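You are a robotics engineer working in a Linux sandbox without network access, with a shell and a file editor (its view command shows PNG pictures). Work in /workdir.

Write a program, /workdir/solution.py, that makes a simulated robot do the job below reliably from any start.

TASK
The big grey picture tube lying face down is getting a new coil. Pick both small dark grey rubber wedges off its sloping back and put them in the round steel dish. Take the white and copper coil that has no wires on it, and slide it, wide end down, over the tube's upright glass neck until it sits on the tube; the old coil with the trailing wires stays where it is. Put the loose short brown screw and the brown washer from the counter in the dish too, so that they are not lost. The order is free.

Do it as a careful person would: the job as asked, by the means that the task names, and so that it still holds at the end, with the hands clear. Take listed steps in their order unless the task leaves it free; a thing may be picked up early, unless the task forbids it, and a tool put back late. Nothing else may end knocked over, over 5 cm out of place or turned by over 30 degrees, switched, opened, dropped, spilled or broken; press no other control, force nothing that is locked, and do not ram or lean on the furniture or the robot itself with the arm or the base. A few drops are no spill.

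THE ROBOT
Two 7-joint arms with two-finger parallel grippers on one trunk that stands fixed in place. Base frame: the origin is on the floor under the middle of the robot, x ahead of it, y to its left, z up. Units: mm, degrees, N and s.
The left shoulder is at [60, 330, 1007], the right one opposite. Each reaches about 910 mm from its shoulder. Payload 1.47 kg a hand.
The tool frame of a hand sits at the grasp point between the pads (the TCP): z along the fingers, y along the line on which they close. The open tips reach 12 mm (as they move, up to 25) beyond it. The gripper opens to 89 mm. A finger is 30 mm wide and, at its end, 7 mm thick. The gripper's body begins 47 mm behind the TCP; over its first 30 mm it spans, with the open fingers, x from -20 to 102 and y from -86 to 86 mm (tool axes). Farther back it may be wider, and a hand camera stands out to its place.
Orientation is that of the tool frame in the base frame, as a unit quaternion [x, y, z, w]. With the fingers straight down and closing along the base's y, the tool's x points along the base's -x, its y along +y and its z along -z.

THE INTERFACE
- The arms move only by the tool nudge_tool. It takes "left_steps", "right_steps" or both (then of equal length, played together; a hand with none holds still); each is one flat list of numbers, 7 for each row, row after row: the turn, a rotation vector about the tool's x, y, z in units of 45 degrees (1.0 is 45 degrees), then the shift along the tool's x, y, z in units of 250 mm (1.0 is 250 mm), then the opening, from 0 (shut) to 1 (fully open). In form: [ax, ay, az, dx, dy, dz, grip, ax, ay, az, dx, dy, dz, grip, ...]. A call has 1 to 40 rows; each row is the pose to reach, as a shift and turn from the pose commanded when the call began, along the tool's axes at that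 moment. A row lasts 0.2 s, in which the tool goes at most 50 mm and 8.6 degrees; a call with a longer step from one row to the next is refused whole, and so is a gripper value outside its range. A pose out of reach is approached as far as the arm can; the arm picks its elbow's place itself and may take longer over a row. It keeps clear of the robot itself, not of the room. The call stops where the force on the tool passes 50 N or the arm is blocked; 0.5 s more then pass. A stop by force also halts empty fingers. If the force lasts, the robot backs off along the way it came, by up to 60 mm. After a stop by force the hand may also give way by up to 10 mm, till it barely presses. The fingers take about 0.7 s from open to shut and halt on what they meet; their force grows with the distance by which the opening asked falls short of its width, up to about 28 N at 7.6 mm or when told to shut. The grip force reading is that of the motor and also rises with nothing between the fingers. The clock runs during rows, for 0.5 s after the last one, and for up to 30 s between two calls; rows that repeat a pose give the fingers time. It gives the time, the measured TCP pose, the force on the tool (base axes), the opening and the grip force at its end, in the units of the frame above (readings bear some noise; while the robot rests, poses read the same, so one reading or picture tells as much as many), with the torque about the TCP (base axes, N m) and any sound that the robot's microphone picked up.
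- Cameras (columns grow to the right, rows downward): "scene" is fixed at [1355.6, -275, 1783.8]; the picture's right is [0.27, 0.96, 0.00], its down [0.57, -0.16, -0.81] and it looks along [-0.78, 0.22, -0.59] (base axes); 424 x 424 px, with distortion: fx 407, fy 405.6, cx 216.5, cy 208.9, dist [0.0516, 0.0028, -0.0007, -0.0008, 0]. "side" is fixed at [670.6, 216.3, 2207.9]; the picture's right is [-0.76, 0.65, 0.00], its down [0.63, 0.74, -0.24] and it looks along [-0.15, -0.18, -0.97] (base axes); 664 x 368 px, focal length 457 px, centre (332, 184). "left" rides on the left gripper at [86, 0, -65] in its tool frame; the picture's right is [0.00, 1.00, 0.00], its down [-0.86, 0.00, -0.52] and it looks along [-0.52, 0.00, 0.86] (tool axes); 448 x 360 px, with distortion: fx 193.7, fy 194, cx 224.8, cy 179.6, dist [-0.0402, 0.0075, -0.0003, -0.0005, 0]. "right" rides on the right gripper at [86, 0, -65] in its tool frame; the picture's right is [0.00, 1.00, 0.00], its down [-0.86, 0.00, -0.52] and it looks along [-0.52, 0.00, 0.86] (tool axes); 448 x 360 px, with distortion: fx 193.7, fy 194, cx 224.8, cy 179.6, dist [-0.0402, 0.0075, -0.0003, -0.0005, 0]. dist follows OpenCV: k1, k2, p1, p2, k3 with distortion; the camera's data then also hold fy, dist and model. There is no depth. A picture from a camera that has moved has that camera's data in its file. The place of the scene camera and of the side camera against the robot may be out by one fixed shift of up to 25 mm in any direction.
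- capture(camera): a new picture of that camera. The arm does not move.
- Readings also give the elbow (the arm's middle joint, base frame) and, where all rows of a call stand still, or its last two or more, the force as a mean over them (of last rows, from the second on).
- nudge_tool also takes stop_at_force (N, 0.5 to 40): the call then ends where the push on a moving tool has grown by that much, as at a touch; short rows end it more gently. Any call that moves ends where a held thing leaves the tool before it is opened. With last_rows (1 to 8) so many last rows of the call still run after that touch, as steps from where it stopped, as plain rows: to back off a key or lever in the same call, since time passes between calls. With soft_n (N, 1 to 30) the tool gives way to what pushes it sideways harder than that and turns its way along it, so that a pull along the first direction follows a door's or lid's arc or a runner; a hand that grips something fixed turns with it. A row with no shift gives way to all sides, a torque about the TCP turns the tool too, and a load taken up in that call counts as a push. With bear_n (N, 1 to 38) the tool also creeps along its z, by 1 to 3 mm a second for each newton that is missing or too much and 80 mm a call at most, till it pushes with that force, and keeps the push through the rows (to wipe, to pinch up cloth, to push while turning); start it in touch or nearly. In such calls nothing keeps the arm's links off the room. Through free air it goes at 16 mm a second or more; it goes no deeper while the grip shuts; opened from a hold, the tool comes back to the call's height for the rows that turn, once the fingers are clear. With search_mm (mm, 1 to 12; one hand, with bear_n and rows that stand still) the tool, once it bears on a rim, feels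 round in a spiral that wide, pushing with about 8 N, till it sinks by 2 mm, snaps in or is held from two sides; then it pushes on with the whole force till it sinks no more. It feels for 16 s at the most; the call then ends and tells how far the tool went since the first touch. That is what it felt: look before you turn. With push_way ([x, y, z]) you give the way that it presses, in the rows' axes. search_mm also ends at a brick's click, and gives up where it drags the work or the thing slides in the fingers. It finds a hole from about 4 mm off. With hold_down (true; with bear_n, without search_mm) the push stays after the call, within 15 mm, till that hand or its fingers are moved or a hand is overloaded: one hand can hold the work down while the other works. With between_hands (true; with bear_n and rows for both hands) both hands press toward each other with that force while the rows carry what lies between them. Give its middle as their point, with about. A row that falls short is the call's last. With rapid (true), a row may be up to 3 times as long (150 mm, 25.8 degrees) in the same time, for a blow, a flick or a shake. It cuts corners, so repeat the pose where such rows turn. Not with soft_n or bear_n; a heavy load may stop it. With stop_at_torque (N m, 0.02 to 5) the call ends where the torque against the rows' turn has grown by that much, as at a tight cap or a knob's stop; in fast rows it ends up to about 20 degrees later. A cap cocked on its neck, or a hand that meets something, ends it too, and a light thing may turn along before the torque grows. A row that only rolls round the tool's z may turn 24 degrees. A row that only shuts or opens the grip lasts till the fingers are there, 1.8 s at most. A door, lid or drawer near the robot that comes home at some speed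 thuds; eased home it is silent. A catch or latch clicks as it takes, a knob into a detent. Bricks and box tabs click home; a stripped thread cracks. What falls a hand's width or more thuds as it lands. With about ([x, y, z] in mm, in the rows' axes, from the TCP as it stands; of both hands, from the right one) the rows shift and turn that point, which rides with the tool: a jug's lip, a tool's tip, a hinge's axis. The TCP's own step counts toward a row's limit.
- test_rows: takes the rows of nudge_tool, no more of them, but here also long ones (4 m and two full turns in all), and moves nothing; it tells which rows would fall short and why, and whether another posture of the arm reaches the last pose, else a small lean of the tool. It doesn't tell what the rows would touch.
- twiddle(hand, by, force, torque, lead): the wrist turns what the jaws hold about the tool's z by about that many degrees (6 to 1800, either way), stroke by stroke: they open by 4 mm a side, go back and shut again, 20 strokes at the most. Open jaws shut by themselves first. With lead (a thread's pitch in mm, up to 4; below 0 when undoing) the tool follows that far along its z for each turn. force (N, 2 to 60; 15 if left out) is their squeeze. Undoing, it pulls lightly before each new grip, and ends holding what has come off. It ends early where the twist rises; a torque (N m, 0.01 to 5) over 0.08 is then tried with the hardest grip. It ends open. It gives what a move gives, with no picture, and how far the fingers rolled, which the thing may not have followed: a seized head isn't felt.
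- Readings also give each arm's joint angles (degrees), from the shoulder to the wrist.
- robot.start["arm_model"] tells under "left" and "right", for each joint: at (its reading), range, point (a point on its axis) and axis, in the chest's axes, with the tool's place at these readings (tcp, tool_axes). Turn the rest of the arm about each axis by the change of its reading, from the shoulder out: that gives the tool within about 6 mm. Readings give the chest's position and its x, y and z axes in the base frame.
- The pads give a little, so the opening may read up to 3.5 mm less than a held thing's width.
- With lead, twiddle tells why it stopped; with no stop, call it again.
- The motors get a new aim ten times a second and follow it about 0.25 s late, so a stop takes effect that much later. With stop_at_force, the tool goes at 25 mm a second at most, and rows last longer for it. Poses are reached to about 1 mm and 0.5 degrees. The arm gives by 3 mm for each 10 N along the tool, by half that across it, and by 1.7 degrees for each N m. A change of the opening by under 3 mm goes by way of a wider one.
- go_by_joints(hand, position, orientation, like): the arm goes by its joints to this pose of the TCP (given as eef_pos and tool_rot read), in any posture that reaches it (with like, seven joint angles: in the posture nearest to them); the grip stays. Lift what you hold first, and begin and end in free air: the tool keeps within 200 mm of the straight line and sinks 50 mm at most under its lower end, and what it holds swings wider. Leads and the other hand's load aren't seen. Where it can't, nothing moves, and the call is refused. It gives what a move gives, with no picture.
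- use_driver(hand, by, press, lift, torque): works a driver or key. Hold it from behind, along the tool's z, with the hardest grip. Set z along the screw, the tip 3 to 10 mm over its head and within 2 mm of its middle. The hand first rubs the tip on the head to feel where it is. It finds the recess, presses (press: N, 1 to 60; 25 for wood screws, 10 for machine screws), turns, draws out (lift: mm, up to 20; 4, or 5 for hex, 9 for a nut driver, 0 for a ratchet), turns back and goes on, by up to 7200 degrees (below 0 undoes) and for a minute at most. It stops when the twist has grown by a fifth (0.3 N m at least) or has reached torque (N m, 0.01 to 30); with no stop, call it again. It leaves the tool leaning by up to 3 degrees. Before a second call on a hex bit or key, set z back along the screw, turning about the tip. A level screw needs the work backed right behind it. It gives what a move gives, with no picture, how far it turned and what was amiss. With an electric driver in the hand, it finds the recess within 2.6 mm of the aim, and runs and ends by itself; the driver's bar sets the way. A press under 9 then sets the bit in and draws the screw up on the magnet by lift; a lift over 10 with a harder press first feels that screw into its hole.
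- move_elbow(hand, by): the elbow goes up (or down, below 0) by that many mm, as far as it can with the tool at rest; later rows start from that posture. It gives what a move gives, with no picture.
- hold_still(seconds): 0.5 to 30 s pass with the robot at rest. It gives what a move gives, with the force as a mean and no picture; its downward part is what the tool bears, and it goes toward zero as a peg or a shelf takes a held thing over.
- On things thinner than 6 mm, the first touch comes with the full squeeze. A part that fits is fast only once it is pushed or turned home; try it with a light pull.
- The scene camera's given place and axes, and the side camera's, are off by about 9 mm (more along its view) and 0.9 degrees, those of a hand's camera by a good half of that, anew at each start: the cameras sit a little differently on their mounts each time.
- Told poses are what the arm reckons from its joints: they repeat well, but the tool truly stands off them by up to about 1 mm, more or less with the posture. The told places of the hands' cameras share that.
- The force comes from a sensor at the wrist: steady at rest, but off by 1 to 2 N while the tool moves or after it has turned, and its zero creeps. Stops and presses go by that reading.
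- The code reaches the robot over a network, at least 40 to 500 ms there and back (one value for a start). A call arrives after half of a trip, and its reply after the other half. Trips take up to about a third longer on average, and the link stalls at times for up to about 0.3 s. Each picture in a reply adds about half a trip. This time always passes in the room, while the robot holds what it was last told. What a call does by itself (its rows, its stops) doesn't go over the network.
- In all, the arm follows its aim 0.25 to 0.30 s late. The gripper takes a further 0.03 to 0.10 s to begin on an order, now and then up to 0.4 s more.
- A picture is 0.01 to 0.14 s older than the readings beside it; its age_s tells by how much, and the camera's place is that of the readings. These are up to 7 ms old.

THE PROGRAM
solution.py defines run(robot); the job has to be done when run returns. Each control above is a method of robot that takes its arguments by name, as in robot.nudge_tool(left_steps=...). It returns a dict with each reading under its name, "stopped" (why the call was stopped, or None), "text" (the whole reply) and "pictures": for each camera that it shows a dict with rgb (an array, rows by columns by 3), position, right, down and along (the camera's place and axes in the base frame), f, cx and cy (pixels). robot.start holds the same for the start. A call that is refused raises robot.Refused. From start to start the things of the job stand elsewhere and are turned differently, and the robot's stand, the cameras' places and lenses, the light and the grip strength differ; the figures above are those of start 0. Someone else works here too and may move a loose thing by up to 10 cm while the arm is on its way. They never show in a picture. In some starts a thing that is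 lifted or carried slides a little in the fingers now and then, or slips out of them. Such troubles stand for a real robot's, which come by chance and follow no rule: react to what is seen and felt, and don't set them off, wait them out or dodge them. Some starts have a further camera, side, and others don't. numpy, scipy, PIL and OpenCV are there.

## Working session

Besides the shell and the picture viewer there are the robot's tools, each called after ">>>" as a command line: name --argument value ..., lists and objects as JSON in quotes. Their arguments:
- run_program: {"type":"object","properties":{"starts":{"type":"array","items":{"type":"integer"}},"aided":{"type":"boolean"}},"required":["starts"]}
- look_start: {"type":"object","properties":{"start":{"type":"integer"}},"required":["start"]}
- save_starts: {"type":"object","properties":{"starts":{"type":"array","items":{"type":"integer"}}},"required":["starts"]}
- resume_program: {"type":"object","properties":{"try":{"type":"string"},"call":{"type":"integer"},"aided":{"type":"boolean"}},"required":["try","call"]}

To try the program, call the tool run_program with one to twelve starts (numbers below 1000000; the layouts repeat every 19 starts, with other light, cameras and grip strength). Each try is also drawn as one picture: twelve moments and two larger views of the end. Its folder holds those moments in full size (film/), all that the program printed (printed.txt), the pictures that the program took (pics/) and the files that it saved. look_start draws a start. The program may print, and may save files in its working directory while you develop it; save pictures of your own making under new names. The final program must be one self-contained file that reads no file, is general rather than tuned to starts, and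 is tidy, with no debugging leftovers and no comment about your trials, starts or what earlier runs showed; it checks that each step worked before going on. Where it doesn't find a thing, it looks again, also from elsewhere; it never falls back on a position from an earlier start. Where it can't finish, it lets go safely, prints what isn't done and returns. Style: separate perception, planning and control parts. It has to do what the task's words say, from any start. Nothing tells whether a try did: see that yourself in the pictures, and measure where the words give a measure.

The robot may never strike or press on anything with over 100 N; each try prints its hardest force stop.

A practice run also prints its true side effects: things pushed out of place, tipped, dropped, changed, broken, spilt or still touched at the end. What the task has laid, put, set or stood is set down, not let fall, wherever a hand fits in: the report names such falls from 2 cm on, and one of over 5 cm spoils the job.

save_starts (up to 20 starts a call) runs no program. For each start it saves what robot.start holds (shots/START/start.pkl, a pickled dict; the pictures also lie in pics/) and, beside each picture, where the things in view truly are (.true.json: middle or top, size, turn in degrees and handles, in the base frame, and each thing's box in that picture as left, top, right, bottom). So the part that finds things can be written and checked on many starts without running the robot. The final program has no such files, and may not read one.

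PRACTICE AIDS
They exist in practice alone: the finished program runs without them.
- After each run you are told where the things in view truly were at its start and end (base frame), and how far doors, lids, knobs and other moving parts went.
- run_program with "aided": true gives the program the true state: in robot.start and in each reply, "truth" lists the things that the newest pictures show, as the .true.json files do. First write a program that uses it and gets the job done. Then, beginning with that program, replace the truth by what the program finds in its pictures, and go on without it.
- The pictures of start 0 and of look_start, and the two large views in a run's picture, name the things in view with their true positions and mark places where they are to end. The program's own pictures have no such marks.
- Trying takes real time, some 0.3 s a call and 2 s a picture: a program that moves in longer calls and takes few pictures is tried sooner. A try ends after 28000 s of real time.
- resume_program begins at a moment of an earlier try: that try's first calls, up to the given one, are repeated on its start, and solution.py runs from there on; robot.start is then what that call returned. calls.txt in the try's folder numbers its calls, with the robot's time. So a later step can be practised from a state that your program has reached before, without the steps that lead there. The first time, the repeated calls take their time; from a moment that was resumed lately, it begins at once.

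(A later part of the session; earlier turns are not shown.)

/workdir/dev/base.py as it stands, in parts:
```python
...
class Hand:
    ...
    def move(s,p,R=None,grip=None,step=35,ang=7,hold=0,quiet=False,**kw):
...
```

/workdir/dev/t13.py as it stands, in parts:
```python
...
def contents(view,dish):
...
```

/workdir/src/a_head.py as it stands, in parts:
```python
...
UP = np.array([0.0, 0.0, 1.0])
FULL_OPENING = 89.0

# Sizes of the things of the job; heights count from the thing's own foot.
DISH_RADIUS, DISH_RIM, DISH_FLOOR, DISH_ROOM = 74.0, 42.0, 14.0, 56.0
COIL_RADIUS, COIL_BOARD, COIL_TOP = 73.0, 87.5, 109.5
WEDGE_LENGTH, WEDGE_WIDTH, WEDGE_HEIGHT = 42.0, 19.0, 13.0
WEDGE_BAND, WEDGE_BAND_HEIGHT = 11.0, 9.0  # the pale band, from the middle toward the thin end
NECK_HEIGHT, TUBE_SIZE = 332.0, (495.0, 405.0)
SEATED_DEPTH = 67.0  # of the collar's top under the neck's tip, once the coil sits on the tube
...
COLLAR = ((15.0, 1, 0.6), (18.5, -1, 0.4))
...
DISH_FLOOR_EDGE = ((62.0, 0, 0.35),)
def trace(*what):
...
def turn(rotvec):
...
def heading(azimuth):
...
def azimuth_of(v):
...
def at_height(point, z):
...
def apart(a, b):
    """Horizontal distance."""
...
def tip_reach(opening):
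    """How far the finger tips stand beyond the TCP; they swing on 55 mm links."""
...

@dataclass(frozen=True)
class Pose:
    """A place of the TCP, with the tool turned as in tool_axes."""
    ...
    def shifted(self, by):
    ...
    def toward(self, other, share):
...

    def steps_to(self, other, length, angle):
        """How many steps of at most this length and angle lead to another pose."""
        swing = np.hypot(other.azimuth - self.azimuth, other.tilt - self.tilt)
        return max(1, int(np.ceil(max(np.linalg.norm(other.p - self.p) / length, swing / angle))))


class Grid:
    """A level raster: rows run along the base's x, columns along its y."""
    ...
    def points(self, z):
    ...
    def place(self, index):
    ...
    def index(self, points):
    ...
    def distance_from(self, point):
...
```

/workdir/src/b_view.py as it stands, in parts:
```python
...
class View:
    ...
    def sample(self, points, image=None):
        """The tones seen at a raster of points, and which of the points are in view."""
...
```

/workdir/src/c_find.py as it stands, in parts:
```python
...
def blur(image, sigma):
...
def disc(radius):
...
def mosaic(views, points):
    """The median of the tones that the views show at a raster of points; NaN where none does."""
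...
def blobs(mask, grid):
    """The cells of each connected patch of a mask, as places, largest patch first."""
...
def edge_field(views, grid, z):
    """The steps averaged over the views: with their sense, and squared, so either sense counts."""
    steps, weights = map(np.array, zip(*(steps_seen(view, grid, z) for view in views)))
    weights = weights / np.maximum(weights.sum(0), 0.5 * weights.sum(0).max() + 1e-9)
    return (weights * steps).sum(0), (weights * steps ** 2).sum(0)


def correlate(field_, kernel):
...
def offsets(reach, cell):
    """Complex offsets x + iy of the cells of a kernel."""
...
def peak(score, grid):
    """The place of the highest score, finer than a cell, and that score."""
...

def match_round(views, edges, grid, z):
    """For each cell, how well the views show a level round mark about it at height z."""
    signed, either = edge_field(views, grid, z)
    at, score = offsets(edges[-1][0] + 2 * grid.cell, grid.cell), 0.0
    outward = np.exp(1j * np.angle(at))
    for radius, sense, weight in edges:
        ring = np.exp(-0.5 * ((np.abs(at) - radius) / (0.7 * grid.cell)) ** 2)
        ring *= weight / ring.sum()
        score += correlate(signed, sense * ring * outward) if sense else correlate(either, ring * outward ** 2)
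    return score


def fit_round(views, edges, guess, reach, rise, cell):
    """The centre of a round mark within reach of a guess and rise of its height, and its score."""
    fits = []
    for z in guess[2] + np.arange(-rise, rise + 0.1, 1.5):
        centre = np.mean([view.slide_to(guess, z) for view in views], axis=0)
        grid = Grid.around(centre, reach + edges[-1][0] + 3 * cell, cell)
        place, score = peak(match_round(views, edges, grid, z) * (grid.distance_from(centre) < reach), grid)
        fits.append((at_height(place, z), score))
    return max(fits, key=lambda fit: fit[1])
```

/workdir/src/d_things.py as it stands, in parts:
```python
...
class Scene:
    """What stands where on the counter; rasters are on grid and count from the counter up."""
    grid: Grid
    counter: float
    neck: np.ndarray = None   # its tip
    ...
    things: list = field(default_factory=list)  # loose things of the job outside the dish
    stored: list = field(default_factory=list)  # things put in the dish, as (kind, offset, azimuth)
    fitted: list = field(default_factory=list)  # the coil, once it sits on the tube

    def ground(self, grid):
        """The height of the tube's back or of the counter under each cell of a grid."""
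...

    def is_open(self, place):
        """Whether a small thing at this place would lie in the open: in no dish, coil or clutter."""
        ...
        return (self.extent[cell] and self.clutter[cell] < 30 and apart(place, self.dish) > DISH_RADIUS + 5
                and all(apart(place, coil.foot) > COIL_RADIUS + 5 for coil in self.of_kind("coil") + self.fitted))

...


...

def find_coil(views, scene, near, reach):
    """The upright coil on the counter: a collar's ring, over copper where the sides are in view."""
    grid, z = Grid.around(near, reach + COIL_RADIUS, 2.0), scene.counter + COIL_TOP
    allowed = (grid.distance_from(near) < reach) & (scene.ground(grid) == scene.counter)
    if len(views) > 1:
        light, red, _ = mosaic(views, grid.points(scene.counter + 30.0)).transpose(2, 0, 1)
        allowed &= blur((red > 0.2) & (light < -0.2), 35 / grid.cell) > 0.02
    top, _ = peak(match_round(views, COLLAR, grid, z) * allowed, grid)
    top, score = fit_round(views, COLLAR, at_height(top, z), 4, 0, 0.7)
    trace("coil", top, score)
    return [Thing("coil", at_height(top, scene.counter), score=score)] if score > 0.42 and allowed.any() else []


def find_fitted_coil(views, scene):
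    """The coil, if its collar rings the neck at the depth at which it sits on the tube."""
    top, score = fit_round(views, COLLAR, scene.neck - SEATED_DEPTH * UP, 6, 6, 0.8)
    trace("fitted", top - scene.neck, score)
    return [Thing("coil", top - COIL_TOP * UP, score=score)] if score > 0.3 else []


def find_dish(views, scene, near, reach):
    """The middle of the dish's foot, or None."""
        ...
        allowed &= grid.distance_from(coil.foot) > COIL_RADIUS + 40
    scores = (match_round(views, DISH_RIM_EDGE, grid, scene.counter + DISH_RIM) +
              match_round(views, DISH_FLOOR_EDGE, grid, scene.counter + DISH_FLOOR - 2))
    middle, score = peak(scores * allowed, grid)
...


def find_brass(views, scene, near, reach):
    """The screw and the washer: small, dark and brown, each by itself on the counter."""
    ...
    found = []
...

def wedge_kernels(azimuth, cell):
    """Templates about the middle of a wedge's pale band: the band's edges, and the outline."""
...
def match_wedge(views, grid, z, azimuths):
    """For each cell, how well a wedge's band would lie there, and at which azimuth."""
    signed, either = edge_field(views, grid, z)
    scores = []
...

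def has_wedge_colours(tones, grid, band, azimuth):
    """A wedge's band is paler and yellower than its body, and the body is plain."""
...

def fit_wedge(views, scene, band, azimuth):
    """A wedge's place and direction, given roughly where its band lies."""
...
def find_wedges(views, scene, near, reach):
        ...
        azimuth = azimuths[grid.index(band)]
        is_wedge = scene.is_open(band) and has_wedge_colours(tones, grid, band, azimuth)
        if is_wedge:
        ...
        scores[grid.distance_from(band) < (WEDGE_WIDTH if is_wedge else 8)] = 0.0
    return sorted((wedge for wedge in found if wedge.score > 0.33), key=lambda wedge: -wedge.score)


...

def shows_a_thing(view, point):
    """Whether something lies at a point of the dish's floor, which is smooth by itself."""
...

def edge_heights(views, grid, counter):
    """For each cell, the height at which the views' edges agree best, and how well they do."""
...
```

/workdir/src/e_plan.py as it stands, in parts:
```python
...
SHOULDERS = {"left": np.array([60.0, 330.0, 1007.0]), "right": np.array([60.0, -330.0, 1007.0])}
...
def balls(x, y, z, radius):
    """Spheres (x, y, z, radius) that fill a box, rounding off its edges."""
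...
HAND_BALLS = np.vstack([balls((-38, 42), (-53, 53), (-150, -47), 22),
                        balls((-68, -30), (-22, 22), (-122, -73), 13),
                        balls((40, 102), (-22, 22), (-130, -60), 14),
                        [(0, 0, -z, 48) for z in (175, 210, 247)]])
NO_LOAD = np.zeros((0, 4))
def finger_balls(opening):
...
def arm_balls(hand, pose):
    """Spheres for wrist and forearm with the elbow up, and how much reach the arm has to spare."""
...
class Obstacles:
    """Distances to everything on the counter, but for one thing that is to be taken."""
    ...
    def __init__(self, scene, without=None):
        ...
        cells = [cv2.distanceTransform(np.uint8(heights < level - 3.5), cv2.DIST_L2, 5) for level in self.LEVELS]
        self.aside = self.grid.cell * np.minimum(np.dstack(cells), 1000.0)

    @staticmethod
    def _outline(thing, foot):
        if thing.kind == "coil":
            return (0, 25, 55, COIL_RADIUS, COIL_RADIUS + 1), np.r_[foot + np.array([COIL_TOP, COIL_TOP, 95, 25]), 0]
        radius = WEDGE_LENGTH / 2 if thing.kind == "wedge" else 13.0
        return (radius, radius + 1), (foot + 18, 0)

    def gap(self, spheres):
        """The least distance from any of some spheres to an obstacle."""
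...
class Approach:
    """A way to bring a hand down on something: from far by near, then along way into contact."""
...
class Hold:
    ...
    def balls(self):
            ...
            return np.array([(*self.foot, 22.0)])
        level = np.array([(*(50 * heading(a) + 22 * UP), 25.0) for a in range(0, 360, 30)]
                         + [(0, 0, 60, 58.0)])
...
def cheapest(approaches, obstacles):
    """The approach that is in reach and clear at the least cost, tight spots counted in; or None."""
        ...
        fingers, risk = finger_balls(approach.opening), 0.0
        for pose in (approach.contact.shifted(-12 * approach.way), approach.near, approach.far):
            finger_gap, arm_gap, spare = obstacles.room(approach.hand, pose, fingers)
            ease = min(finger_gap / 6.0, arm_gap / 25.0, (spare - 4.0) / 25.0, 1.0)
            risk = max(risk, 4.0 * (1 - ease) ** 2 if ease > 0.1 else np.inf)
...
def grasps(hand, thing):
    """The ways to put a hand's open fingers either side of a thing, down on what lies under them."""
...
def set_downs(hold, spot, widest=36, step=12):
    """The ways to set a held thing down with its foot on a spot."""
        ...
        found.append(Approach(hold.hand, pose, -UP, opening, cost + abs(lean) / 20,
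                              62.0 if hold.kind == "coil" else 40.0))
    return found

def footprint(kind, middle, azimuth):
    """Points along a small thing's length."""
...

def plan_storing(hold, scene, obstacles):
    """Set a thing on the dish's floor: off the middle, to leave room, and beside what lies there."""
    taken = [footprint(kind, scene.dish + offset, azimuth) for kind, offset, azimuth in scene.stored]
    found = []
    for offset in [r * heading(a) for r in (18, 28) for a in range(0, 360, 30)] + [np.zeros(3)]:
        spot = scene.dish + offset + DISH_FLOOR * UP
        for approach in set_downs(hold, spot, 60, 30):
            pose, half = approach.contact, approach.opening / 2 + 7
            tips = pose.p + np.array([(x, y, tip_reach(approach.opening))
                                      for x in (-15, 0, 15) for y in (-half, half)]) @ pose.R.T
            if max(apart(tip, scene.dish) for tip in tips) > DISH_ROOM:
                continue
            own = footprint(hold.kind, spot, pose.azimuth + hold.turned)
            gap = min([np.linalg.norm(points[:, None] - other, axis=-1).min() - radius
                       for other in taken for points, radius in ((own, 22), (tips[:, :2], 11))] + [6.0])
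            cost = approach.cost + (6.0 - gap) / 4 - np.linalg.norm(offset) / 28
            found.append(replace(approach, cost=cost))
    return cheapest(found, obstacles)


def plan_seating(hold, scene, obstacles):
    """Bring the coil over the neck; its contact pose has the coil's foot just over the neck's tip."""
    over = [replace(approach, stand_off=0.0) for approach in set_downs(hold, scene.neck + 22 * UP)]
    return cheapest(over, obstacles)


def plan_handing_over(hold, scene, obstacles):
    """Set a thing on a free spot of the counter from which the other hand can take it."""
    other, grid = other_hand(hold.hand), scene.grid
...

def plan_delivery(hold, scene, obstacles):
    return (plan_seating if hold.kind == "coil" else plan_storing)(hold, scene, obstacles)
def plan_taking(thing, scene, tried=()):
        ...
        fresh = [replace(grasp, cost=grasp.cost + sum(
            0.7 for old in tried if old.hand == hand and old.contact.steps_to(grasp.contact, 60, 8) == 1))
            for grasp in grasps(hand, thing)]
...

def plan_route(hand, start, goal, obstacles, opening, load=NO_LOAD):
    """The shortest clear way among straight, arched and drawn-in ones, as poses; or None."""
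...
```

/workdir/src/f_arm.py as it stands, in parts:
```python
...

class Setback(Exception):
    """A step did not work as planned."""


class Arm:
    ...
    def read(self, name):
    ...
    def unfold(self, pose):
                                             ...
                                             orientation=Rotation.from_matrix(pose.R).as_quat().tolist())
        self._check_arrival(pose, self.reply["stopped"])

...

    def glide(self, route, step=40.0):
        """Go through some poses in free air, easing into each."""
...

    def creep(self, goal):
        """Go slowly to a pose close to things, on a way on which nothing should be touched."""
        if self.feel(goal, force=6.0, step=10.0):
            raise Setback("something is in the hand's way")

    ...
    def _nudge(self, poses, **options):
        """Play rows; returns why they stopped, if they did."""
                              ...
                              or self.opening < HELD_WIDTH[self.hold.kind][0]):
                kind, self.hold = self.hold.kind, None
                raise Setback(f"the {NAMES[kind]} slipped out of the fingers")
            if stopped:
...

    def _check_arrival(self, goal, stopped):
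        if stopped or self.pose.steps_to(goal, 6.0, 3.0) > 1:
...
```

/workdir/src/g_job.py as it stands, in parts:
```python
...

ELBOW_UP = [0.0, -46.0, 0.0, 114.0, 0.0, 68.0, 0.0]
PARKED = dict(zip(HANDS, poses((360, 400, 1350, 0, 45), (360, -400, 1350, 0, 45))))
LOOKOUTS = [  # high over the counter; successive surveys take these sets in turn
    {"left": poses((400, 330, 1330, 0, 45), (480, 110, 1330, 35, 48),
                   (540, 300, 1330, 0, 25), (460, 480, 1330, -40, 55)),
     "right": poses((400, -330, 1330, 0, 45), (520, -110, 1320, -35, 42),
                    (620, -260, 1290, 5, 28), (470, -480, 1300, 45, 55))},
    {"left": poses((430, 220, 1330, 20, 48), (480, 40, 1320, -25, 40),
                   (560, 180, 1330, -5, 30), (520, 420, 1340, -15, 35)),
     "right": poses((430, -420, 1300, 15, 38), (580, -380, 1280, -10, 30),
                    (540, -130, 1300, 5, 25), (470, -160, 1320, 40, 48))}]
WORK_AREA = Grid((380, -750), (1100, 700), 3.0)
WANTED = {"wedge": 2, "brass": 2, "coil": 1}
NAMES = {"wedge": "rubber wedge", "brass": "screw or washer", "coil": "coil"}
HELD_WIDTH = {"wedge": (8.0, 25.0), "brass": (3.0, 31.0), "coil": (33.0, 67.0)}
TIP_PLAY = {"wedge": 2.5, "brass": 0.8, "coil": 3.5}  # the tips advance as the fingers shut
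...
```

```bash
cd /workdir; cp -r src dev/src_v1; cat > dev/edit.py <<'E'
def sub(f,a,b):
    f='/workdir/src/'+f; s=open(f).read(); assert s.count(a)==1,(f,a[:60],s.count(a)); open(f,'w').write(s.replace(a,b))
def between(f,a,b,new):
    f='/workdir/src/'+f; s=open(f).read(); assert s.count(a)==1,(f,a,s.count(a)); i=s.index(a); j=s.index(b,i+1) if b else len(s); open(f,'w').write(s[:i]+new+s[j:])
E
python3 - <<'E'
exec(open('/workdir/dev/edit.py').read())
sub('a_head.py','COIL_RADIUS, COIL_BOARD, COIL_TOP = 73.0, 87.5, 109.5','COIL_RADIUS, COIL_BOARD, COIL_TOP = 83.0, 87.5, 109.5')
sub('a_head.py','''FULL_OPENING = 89.0
''','''FULL_OPENING = 89.0
WANTED = {"wedge": 2, "coil": 1, "brass": 2}  # in the order of the work
NAMES = {"wedge": "rubber wedge", "coil": "coil", "brass": "screw or washer"}
''')
sub('a_head.py','''NECK_HEIGHT, TUBE_SIZE''','''AREA_SEEN = {"wedge": 1080.0, "brass": 450.0}  # from above, in square mm
NECK_HEIGHT, TUBE_SIZE''')
sub('a_head.py','''    def steps_to(self, other, length, angle):
        """How many steps of at most this length and angle lead to another pose."""
        swing = np.hypot(other.azimuth - self.azimuth, other.tilt - self.tilt)
        return max(1, int(np.ceil(max(np.linalg.norm(other.p - self.p) / length, swing / angle))))
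''','''    def tipped(self, pivot, angle):
        """Turned about a level axis through a pivot, so that the tilt grows by an angle."""
        axis = np.cross(heading(self.azimuth), UP)
        p = pivot + turn(np.radians(angle) * axis) @ (self.p - pivot)
        return Pose(p, self.azimuth, self.tilt + angle)

    def steps_to(self, other, length, angle):
        """How far another pose is, counted in steps of at most this length and angle."""
        swing = np.hypot(other.azimuth - self.azimuth, other.tilt - self.tilt)
        return max(np.linalg.norm(other.p - self.p) / length, swing / angle, 1e-6)


def spaced(route, length, angle, eased=False):
    """Poses along a route after its first, in equal steps or gathering and losing speed."""
    steps = np.cumsum([0.0] + [a.steps_to(b, length, angle) for a, b in zip(route, route[1:])])
    shares = np.linspace(0, 1, 1 + int(np.ceil(steps[-1] * (1.5 if eased else 1.0))))[1:]
    shares = shares ** 2 * (3 - 2 * shares) if eased else shares
    places = np.interp(shares * steps[-1], steps, np.arange(len(route)))
    legs = np.minimum(places.astype(int), len(route) - 2)
    return [route[leg].toward(route[leg + 1], place - leg) for leg, place in zip(legs, places)]
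''')

# ---- perception
sub('c_find.py','''    return (weights * steps).sum(0), (weights * steps ** 2).sum(0)''','''    return (weights * steps).sum(0), (weights * steps ** 2).sum(0), weights.sum(0)''')
sub('c_find.py','''    """The steps averaged over the views: with their sense, and squared, so either sense counts."""''','''    """The steps averaged over the views: as they are, and squared so that either sense counts.

    The third raster tells how well each cell is in view.
    """''')
between('c_find.py','def match_round','def fit_round','''def match_round(views, edges, grid, z, least_seen=1.0):
    """For each cell, how well the views show a level round mark about it at height z.

    Hidden parts of the mark do not count against it while a share of least_seen is in view.
    """
    signed, either, seen = edge_field(views, grid, z)
    at, score = offsets(edges[-1][0] + 2 * grid.cell, grid.cell), 0.0
    outward = np.exp(1j * np.angle(at))
    for radius, sense, weight in edges:
        ring = np.exp(-0.5 * ((np.abs(at) - radius) / (0.7 * grid.cell)) ** 2)
        ring /= ring.sum()
        match = (sense * correlate(signed, ring * outward) if sense else
                 correlate(either, ring * outward ** 2))
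        score += weight * match / (np.maximum(correlate(seen, ring), least_seen) if least_seen < 1 else 1)
    return score


''')
sub('d_things.py','    signed, either = edge_field(views, grid, z)','    signed, either, _ = edge_field(views, grid, z)')
between('d_things.py','    stored: list','    fitted: list','''    stored: dict = field(default_factory=dict)  # how many things of each kind lie in the dish
    contents: dict = field(default_factory=dict)  # where they lie, as masks on DISH_GRID
''')
sub('d_things.py','''@dataclass
class Thing:''','''DISH_GRID = Grid.around((0, 0), 66, 1.0)  # about the dish's middle


@dataclass
class Thing:''')
sub('d_things.py','apart(place, coil.foot) > COIL_RADIUS + 5','apart(place, coil.foot) > COIL_RADIUS - 3')
sub('d_things.py','''DISH_RIM_EDGE, grid, scene.counter + DISH_RIM) +
              match_round(views, DISH_FLOOR_EDGE, grid, scene.counter + DISH_FLOOR - 2))''','''DISH_RIM_EDGE, grid, scene.counter + DISH_RIM, 0.65) +
              match_round(views, DISH_FLOOR_EDGE, grid, scene.counter + DISH_FLOOR - 2, 0.65))''')
between('d_things.py','def find_brass','def wedge_kernels','''def dark_spots(views, scene, near, reach):
    """Small dark things that lie by themselves on the counter, plainest first.

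    Gives each one's foot, length, width and azimuth, and whether it is brown.
    """
    grid = Grid.around(near, reach + 45, 1.5)
    tones = np.nan_to_num(mosaic(views, grid.points(scene.counter + 3.0)))
    light, red, yellow = tones.transpose(2, 0, 1)
    blue = blur(light - yellow, 1.0)
    around = cv2.morphologyEx(blue, cv2.MORPH_CLOSE, disc(18 / grid.cell))
    dark = ndimage.binary_fill_holes(around - blue > 0.5).astype(np.uint8)
    counter = (light > -0.9) & (np.abs(red) < 0.1) & (np.abs(yellow) < 0.25)
    spots = []
    for cells in blobs(cv2.morphologyEx(dark, cv2.MORPH_OPEN, disc(3)), grid):
        middle, (_, size, angle) = cells.mean(0), cv2.minAreaRect(cells.astype(np.float32))
        if not (170 < len(cells) * grid.cell ** 2 < 1400 and apart(middle, near) < reach
                and scene.is_open(middle) and scene.tube[scene.grid.index(middle)] == 0):
            continue
        distance, edge = grid.distance_from(middle), max(max(size) / 2 + 6, 22)
        inside, outside = distance < 9, (distance > edge) & (distance < edge + 10)
        brown = np.mean((yellow + red)[inside]) - np.median((yellow + red)[outside])
        trace("spot", middle, len(cells) * grid.cell ** 2, np.array(size), brown, counter[outside].mean())
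        spots.append((counter[outside].mean(), at_height(middle, scene.counter), max(size), min(size),
                      angle + 90 * (size[1] > size[0]), brown > 0.2))
    return [spot[1:] for spot in sorted(spots, key=lambda spot: -spot[0]) if spot[0] > 0.5]


def find_brass(views, scene, near, reach):
    """The screw and the washer: small, dark and brown."""
    return [Thing("brass", foot) for foot, length, _, _, brown in dark_spots(views, scene, near, reach)
            if brown and length < 40]


''')
between('d_things.py','def has_wedge_colours','def fit_wedge','''def has_wedge_colours(tones, grid, band, azimuth, on_tube):
    """A wedge's band is paler and yellower than its body, which is plain and darker than the counter."""
    at = (grid.xy - band) @ [1, 1j] / np.exp(1j * np.radians(azimuth))
    on_band = tones[(np.abs(at.real) < 2.5) & (np.abs(at.imag) < 7)]
    on_body = tones[(np.abs(at.real + 16) < 8) & (np.abs(at.imag) < 6)]
    paler, _, yellower = on_band.mean(0) - on_body.mean(0)
    return (paler > 0.2 and yellower > 0.04 and on_body[:, 0].std() < 0.12
            and (on_tube or on_body[:, 0].mean() < -0.4))


''')
sub('d_things.py','''        is_wedge = scene.is_open(band) and has_wedge_colours(tones, grid, band, azimuth)''','''        on_tube = scene.tube[scene.grid.index(band)] > 0
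        is_wedge = scene.is_open(band) and has_wedge_colours(tones, grid, band, azimuth, on_tube)''')
sub('d_things.py','''    return sorted((wedge for wedge in found if wedge.score > 0.33), key=lambda wedge: -wedge.score)
''','''    found = sorted((wedge for wedge in found if wedge.score > 0.38), key=lambda wedge: -wedge.score)
    return found + [wedge for wedge in find_tumbled_wedges(views, scene, near, reach)
                    if all(apart(wedge.foot, other.foot) > 25 for other in found)]


def find_tumbled_wedges(views, scene, near, reach):
    """Wedges that show no band: dark bars of a wedge's size, close to where one was dropped."""
    places = [place for kind, place in scene.drops if kind == "wedge"]
    return [Thing("wedge", foot, azimuth) for foot, length, width, azimuth, brown
            in (dark_spots(views, scene, near, reach) if places else [])
            if not brown and 32 < length < 54 and width < 30
            and min(apart(foot, place) for place in places) < 250]
''')
sub('d_things.py','''    fitted: list''','''    drops: list = field(default_factory=list)  # kind and place of each thing that left a hand
    fitted: list''')
between('d_things.py','def shows_a_thing','def edge_heights','''def dish_contents(view, dish):
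    """Masks of the rubber and of the brass in the dish: what departs from its smooth floor."""
    tones, seen = view.sample(DISH_GRID.points(DISH_FLOOR + 2.0) + dish)
    tones, (x, y) = blur(tones, 1.2), DISH_GRID.xy.transpose(2, 0, 1) / 54.0
    floor = seen & (np.hypot(x, y) < 1.0)
    basis = np.dstack([x ** i * y ** j for i in range(4) for j in range(4 - i)])
    bare = floor & (tones[..., 0] > cv2.morphologyEx(tones[..., 0], cv2.MORPH_CLOSE, disc(16)) - 0.1)
    for _ in range(5):
        smooth = basis @ np.linalg.lstsq(basis[bare], tones[bare], rcond=None)[0]
        lighter, redder, yellower = (tones - smooth).transpose(2, 0, 1)
        departure = np.maximum(-lighter, 1.3 * np.abs(yellower))
        bare = floor & (cv2.dilate(np.uint8(departure > 0.12), disc(2)) == 0)

    def solid(mask):
        mask = cv2.morphologyEx(np.uint8(mask & floor), cv2.MORPH_OPEN, disc(1))
        mask = ndimage.binary_fill_holes(cv2.morphologyEx(mask, cv2.MORPH_CLOSE, disc(3)))
        return cv2.morphologyEx(np.uint8(mask), cv2.MORPH_OPEN, disc(6))

    brass = solid(yellower + redder > 0.18)
    rubber = cv2.morphologyEx(np.uint8(departure > 0.17), cv2.MORPH_CLOSE, disc(4)) > 0
    return {"wedge": solid(rubber & (cv2.dilate(brass, disc(4)) == 0)) > 0, "brass": brass > 0}


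''')
between('d_things.py','def find_coil','def find_dish','''def find_coil(views, scene, near, reach):
    """The upright coil on the counter: a collar's ring, over copper where the sides are in view."""
    grid, z = Grid.around(near, reach + COIL_RADIUS, 2.0), scene.counter + COIL_TOP
    allowed = (grid.distance_from(near) < reach) & (scene.ground(grid) == scene.counter)
    if len(views) > 1:
        light, red, _ = mosaic(views, grid.points(scene.counter + 30.0)).transpose(2, 0, 1)
        allowed &= blur((red > 0.2) & (light < -0.2), 35 / grid.cell) > 0.02
    top, _ = peak(match_round(views, COLLAR, grid, z) * allowed, grid)
    top, score = fit_round(views, COLLAR, at_height(top, z), 4, 0, 0.7)
    trace("coil", top, score)
    return [Thing("coil", at_height(top, scene.counter), score=score)] if score > 0.42 and allowed.any() else []


def find_fitted_coil(views, scene):
    """The coil, if its collar rings the neck at the depth at which it sits on the tube."""
    top, score = fit_round(views, COLLAR, scene.neck - SEATED_DEPTH * UP, 6, 6, 0.8)
    trace("fitted", top - scene.neck, score)
    return [Thing("coil", top - COIL_TOP * UP, score=score)] if score > 0.3 else []


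''')

# ---- planning
sub('e_plan.py','''            return (0, 25, 55, COIL_RADIUS, COIL_RADIUS + 1), np.r_[foot + np.array([COIL_TOP, COIL_TOP, 95, 25]), 0]''',
'''            tops = foot + np.array([COIL_TOP, COIL_TOP, 95, 30, 20])
            return (0, 25, 57, 70, COIL_RADIUS, COIL_RADIUS + 1), (*tops, 0)''')
sub('e_plan.py','return (radius, radius + 1), (foot + 18, 0)','return (radius, radius + 1), (foot + 20, 0)')
sub('e_plan.py','''        self.aside = self.grid.cell * np.minimum(np.dstack(cells), 1000.0)
''','''        self.aside = self.grid.cell * np.minimum(np.dstack(cells), 1000.0)
        self.inland = self.grid.cell * ndimage.distance_transform_edt(scene.extent)
''')
between('e_plan.py','    def gap(self','@dataclass(frozen=True)\nclass Approach','''    def gap(self, spheres, over=-np.inf):
        """The least distance from any of some spheres to an obstacle that stands over a height."""
        above = np.maximum(spheres[:, 2:3] - self.counter - self.LEVELS, 0.0)
        distances = np.hypot(self.aside[self.grid.index(spheres)], above)
        distances = distances[:, self.counter + self.LEVELS > over].min(1, initial=1000.0)
        return float(np.min(distances - spheres[:, 3]))

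    def room(self, hand, pose, fingers, load=NO_LOAD, touching=False):
        """The gaps that the fingers (with their load) and the rest of the arm have, and spare reach.

        Fingers that are touching down need no gap from what they stand on.
        """
        arm, spare = arm_balls(hand, pose)
        R = pose.R

        def placed(spheres):
            return np.column_stack([pose.p + spheres[:, :3] @ R.T, spheres[:, 3]])

        fingers = placed(np.vstack([fingers, load]))
        return (self.gap(fingers, fingers[:, 2].min() + 8.0 if touching else -np.inf),
                self.gap(np.vstack([placed(HAND_BALLS), arm])), spare)


''')
sub('e_plan.py','''(*(50 * heading(a) + 22 * UP), 25.0)''','''(*(60 * heading(a) + 21 * UP), 23.0)''')
sub('e_plan.py','''        for pose in (approach.contact.shifted(-12 * approach.way), approach.near, approach.far):
            finger_gap, arm_gap, spare = obstacles.room(approach.hand, pose, fingers)
            ease = min(finger_gap / 6.0, arm_gap / 25.0, (spare - 4.0) / 25.0, 1.0)''','''        for pose in (approach.contact, approach.near, approach.far):
            finger_gap, arm_gap, spare = obstacles.room(approach.hand, pose, fingers,
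                                                        touching=pose is approach.contact)
            ease = min(finger_gap / 6.0, arm_gap / 20.0, (spare - 4.0) / 25.0, 1.0)''')
sub('e_plan.py','''62.0 if hold.kind == "coil" else 40.0))''','''25.0 if hold.kind == "coil" else 48.0))''')
between('e_plan.py','def footprint','def plan_seating','''def plan_storing(hold, scene, obstacles):
    """Set a thing on the dish's floor: off the middle, to leave room, and beside what lies there."""
    taken = np.any([DISH_GRID.distance_from((0, 0)) > 64, *scene.contents.values()], axis=0)
    free, found = ndimage.distance_transform_edt(~taken), []
    along = (-12, 0, 12) if hold.kind == "wedge" else (-3, 3)
    for offset in [r * heading(a) for r in (16, 26) for a in range(0, 360, 30)] + [np.zeros(3)]:
        for approach in set_downs(hold, scene.dish + offset + DISH_FLOOR * UP, 60, 30):
            pose, half = approach.contact, approach.opening / 2 + 7
            tips = np.array([(x, y, tip_reach(approach.opening))
                             for x in (-15, 0, 15) for y in (-half, half)]) @ pose.R.T + pose.p - scene.dish
            if np.hypot(tips[:, 0], tips[:, 1]).max() > DISH_ROOM:
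                continue
            own = offset + np.outer(along, heading(pose.azimuth + hold.turned))
            gap = min(free[DISH_GRID.index(own)].min() - 10, free[DISH_GRID.index(tips)].min(), 6.0)
            cost = approach.cost + (6.0 - gap) / 4 - np.linalg.norm(offset) / 26
            found.append(replace(approach, cost=cost))
    return cheapest(found, obstacles)


def plan_dish_view(scene, turned):
    """An approach from whose far pose an empty hand sees into the dish, turned by about an angle."""
    spot = scene.dish + 40.0 * UP
    views = [Approach(hand, Pose(spot, azimuth + turned, tilt), -UP, 30.0, cost + tilt / 20, 48.0)
             for hand in HANDS for azimuth, cost in azimuths_for(hand, spot, 45, 15) for tilt in (0, 20)]
    return cheapest(views, Obstacles(scene))


''')
between('e_plan.py','def plan_handing_over','def plan_delivery','''def plan_standing(hold, scene, obstacles, taker, near):
    """Set a thing on a free spot of the counter, near a place, from which a given hand can take it."""
    grid, radius = scene.grid, COIL_RADIUS if hold.kind == "coil" else 45.0
    free = np.minimum(obstacles.aside[..., 1], obstacles.inland)
    reach = np.maximum(*(grid.distance_from(SHOULDERS[hand]) for hand in (hold.hand, taker)))
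    costs = (np.maximum(radius + 35 - free, 0) / 20 + np.maximum(reach, 550) / 200
             + grid.distance_from(near) / 600)
    costs, best = np.where(free > radius + 8, costs, np.inf), None
    for _ in range(40):
        cell = np.unravel_index(np.argmin(costs), costs.shape)
        if np.isinf(costs[cell]) or (best and costs[cell] > best.cost):
            break
        spot = at_height(grid.place(cell), scene.counter)
        put = cheapest(set_downs(hold, spot), obstacles)
        take = put and cheapest(grasps(taker, Thing(hold.kind, spot, put.contact.azimuth + hold.turned)),
                                obstacles)
        if take and (best is None or put.cost + take.cost + costs[cell] < best.cost):
            best = replace(put, cost=put.cost + take.cost + costs[cell])
        costs[grid.distance_from(spot) < 25] = np.inf
    return best


''')
sub('e_plan.py','old.contact.steps_to(grasp.contact, 60, 8) == 1','old.contact.steps_to(grasp.contact, 60, 8) < 1')
between('e_plan.py','def plan_route',None,'''def plan_route(hand, start, goal, obstacles, opening):
    """The shortest clear way of an empty hand among straight, arched and drawn-in ones; or None."""
    fingers = finger_balls(opening)

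    def ease(pose):
        finger_gap, arm_gap, spare = obstacles.room(hand, pose, fingers)
        return np.array([min(finger_gap, arm_gap), spare])

    def via(share, rise, draw, turned):
        p = start.toward(goal, share).p
        p = at_height(p, max(start.p[2], goal.p[2]) + rise) - draw * heading(azimuth_of(p - SHOULDERS[hand]))
        return replace(start.toward(goal, turned), p=p)

    routes = [[]]
    for rise, draw in itertools.product((-100, 0, 50, 100, 170), (0, 70, 150, 250)):
        routes += [[via(share, rise, draw, share)] for share in (0.0, 0.3, 0.5, 0.7, 1.0)]
        routes += [[via(a, rise, draw, 0.0), via(b, rise, draw, 1.0)] for a, b in ((0, 1), (0.2, 0.8))]
    routes = [[start, *vias, goal] for vias in routes
              if all(pose.p[2] >= min(start.p[2], goal.p[2]) for pose in vias)]
    routes.sort(key=length_of)
    ends = ease(start), ease(goal)
    for wanted in ((45.0, 20.0), (25.0, 8.0), (10.0, 4.0)):
        def passable(pose):
            least = [end - 2.0 + 0.25 * np.linalg.norm(pose.p - at.p) * np.array([1.0, 0.0])
                     for end, at in zip(ends, (start, goal))]
            return np.all(ease(pose) >= np.min([wanted, *least], axis=0))

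        for route in routes:
            if all(passable(pose) for pose in spaced(route, 20, 6)):
                return route[1:]
    return None


def length_of(route):
    return np.linalg.norm(np.diff([pose.p for pose in route], axis=0), axis=1).sum()


def plan_carry(hold, start, goal, obstacles):
    """A short way that keeps a load low over what lies under it, and over the counter; or None."""
    fingers, load = finger_balls(hold.width), hold.balls()

    def ease(pose):
        return np.array(obstacles.room(hold.hand, pose, fingers, load))

    wanted = np.clip(np.minimum(ease(start), ease(goal))[:2] - 1.0, (12.0, 12.0), (20.0, 30.0))

    def lowest_clear(pose):
        low, high = min(start.p[2], goal.p[2]) - 4.0, obstacles.counter + 560.0
        while high - low > 4.0:
            middle = (low + high) / 2
            clear = np.all(ease(replace(pose, p=at_height(pose.p, middle)))[:2] >= wanted)
            low, high = (low, middle) if clear else (middle, high)
        return high

    shares = np.linspace(0, 1, 2 + int(start.steps_to(goal, 15, 6)))
    span, aside = apart(start.p, goal.p), heading(azimuth_of(goal.p - start.p) + 90)
    best, least = None, np.inf
    for bend in (0.0, 0.15, -0.15, 0.3, -0.3):
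        track = [start.toward(goal, s).shifted(4 * s * (1 - s) * bend * span * aside) for s in shares]
        z = np.array([lowest_clear(pose) for pose in track])
        z = np.max(z - 3.0 * span * np.abs(shares[:, None] - shares), axis=1)
        z = np.minimum(np.maximum.accumulate(np.maximum(z, start.p[2] * (shares == 0))),
                       np.maximum.accumulate(np.maximum(z, goal.p[2] * (shares == 1))[::-1])[::-1])
        route = [start, *(replace(pose, p=at_height(pose.p, h)) for pose, h in zip(track, z)), goal]
        places = np.array([pose.p for pose in track])
        cost = length_of(route) + 10 * np.maximum(40 - obstacles.inland[obstacles.grid.index(places)], 0).mean()
        if cost < least and all(ease(pose)[2] > 3.0 for pose in route):
            best, least = route[1:], cost
    return best
''')

# ---- arm
sub('f_arm.py','''class Setback(Exception):
    """A step did not work as planned."""
''','''ELBOW_UP = [0.0, -46.0, 0.0, 114.0, 0.0, 68.0, 0.0]
HELD_WIDTH = {"wedge": (8.0, 25.0), "brass": (3.0, 31.0), "coil": (33.0, 67.0)}


class Setback(Exception):
    """A step did not work as planned."""


class Slip(Setback):
    """A thing has left the fingers."""

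    def __init__(self, kind, place):
        super().__init__(f"the {NAMES[kind]} slipped out of the fingers")
        self.drop = kind, place
''')
between('f_arm.py','    def glide','    def creep','''    def glide(self, route, step=40.0, flowing=False):
        """Go through some poses in free air, easing into each, or flowing through to the last."""
        route = [self.pose, *route]
        legs = [route] if flowing else zip(route, route[1:])
        stopped = self._nudge([pose for leg in legs for pose in spaced(leg, step, 7.5, eased=True) + [leg[-1]]])
        self._arrive(route[-1], stopped)

    def feel(self, *route, force=4.0, step=3.0):
        """Go slowly through some poses; True if a touch or a pull ended the move."""
        stopped = self._nudge(spaced([self.pose, *route], step, 2.0) + [route[-1]], stop_at_force=force)
        if stopped and ("force" in stopped or "blocked" in stopped):
            return True
        self._arrive(route[-1], stopped)
        return False

''')
sub('f_arm.py','''        if self.feel(goal, force=6.0, step=10.0):
''','''        if all(self.feel(goal, force=6.0, step=10.0) for _ in range(2)):
''')
sub('f_arm.py','''                kind, self.hold = self.hold.kind, None
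                raise Setback(f"the {NAMES[kind]} slipped out of the fingers")''','''                kind, self.hold = self.hold.kind, None
                raise Slip(kind, self.pose.p)''')
between('f_arm.py','    def _check_arrival',None,'''    def _arrive(self, goal, stopped):
        """Make up for a small lag at the end of a move, and check that the hand is there."""
        if not stopped and 1 < self.pose.steps_to(goal, 6.0, 3.0) < 5:
            stopped = self._nudge(spaced([self.pose, goal], 10.0, 3.0) + [goal] * 2)
        if stopped or self.pose.steps_to(goal, 6.0, 3.0) > 1:
            raise Setback(f"the {self.hand} hand did not arrive: {stopped or 'out of reach'}")
''')
sub('f_arm.py','self._check_arrival(pose, self.reply["stopped"])','self._arrive(pose, self.reply["stopped"])')
E
sed -n '/def _nudge/,/return None/p' src/f_arm.py | head -5
```

```text
    def _nudge(self, poses, **options):
        """Play rows; returns why they stopped, if they did."""
        for first in range(0, len(poses), 40):
            self.reply = self.robot.nudge_tool(**self._steps(poses[first:first + 40]), **options)
            stopped = self.reply["stopped"]
```

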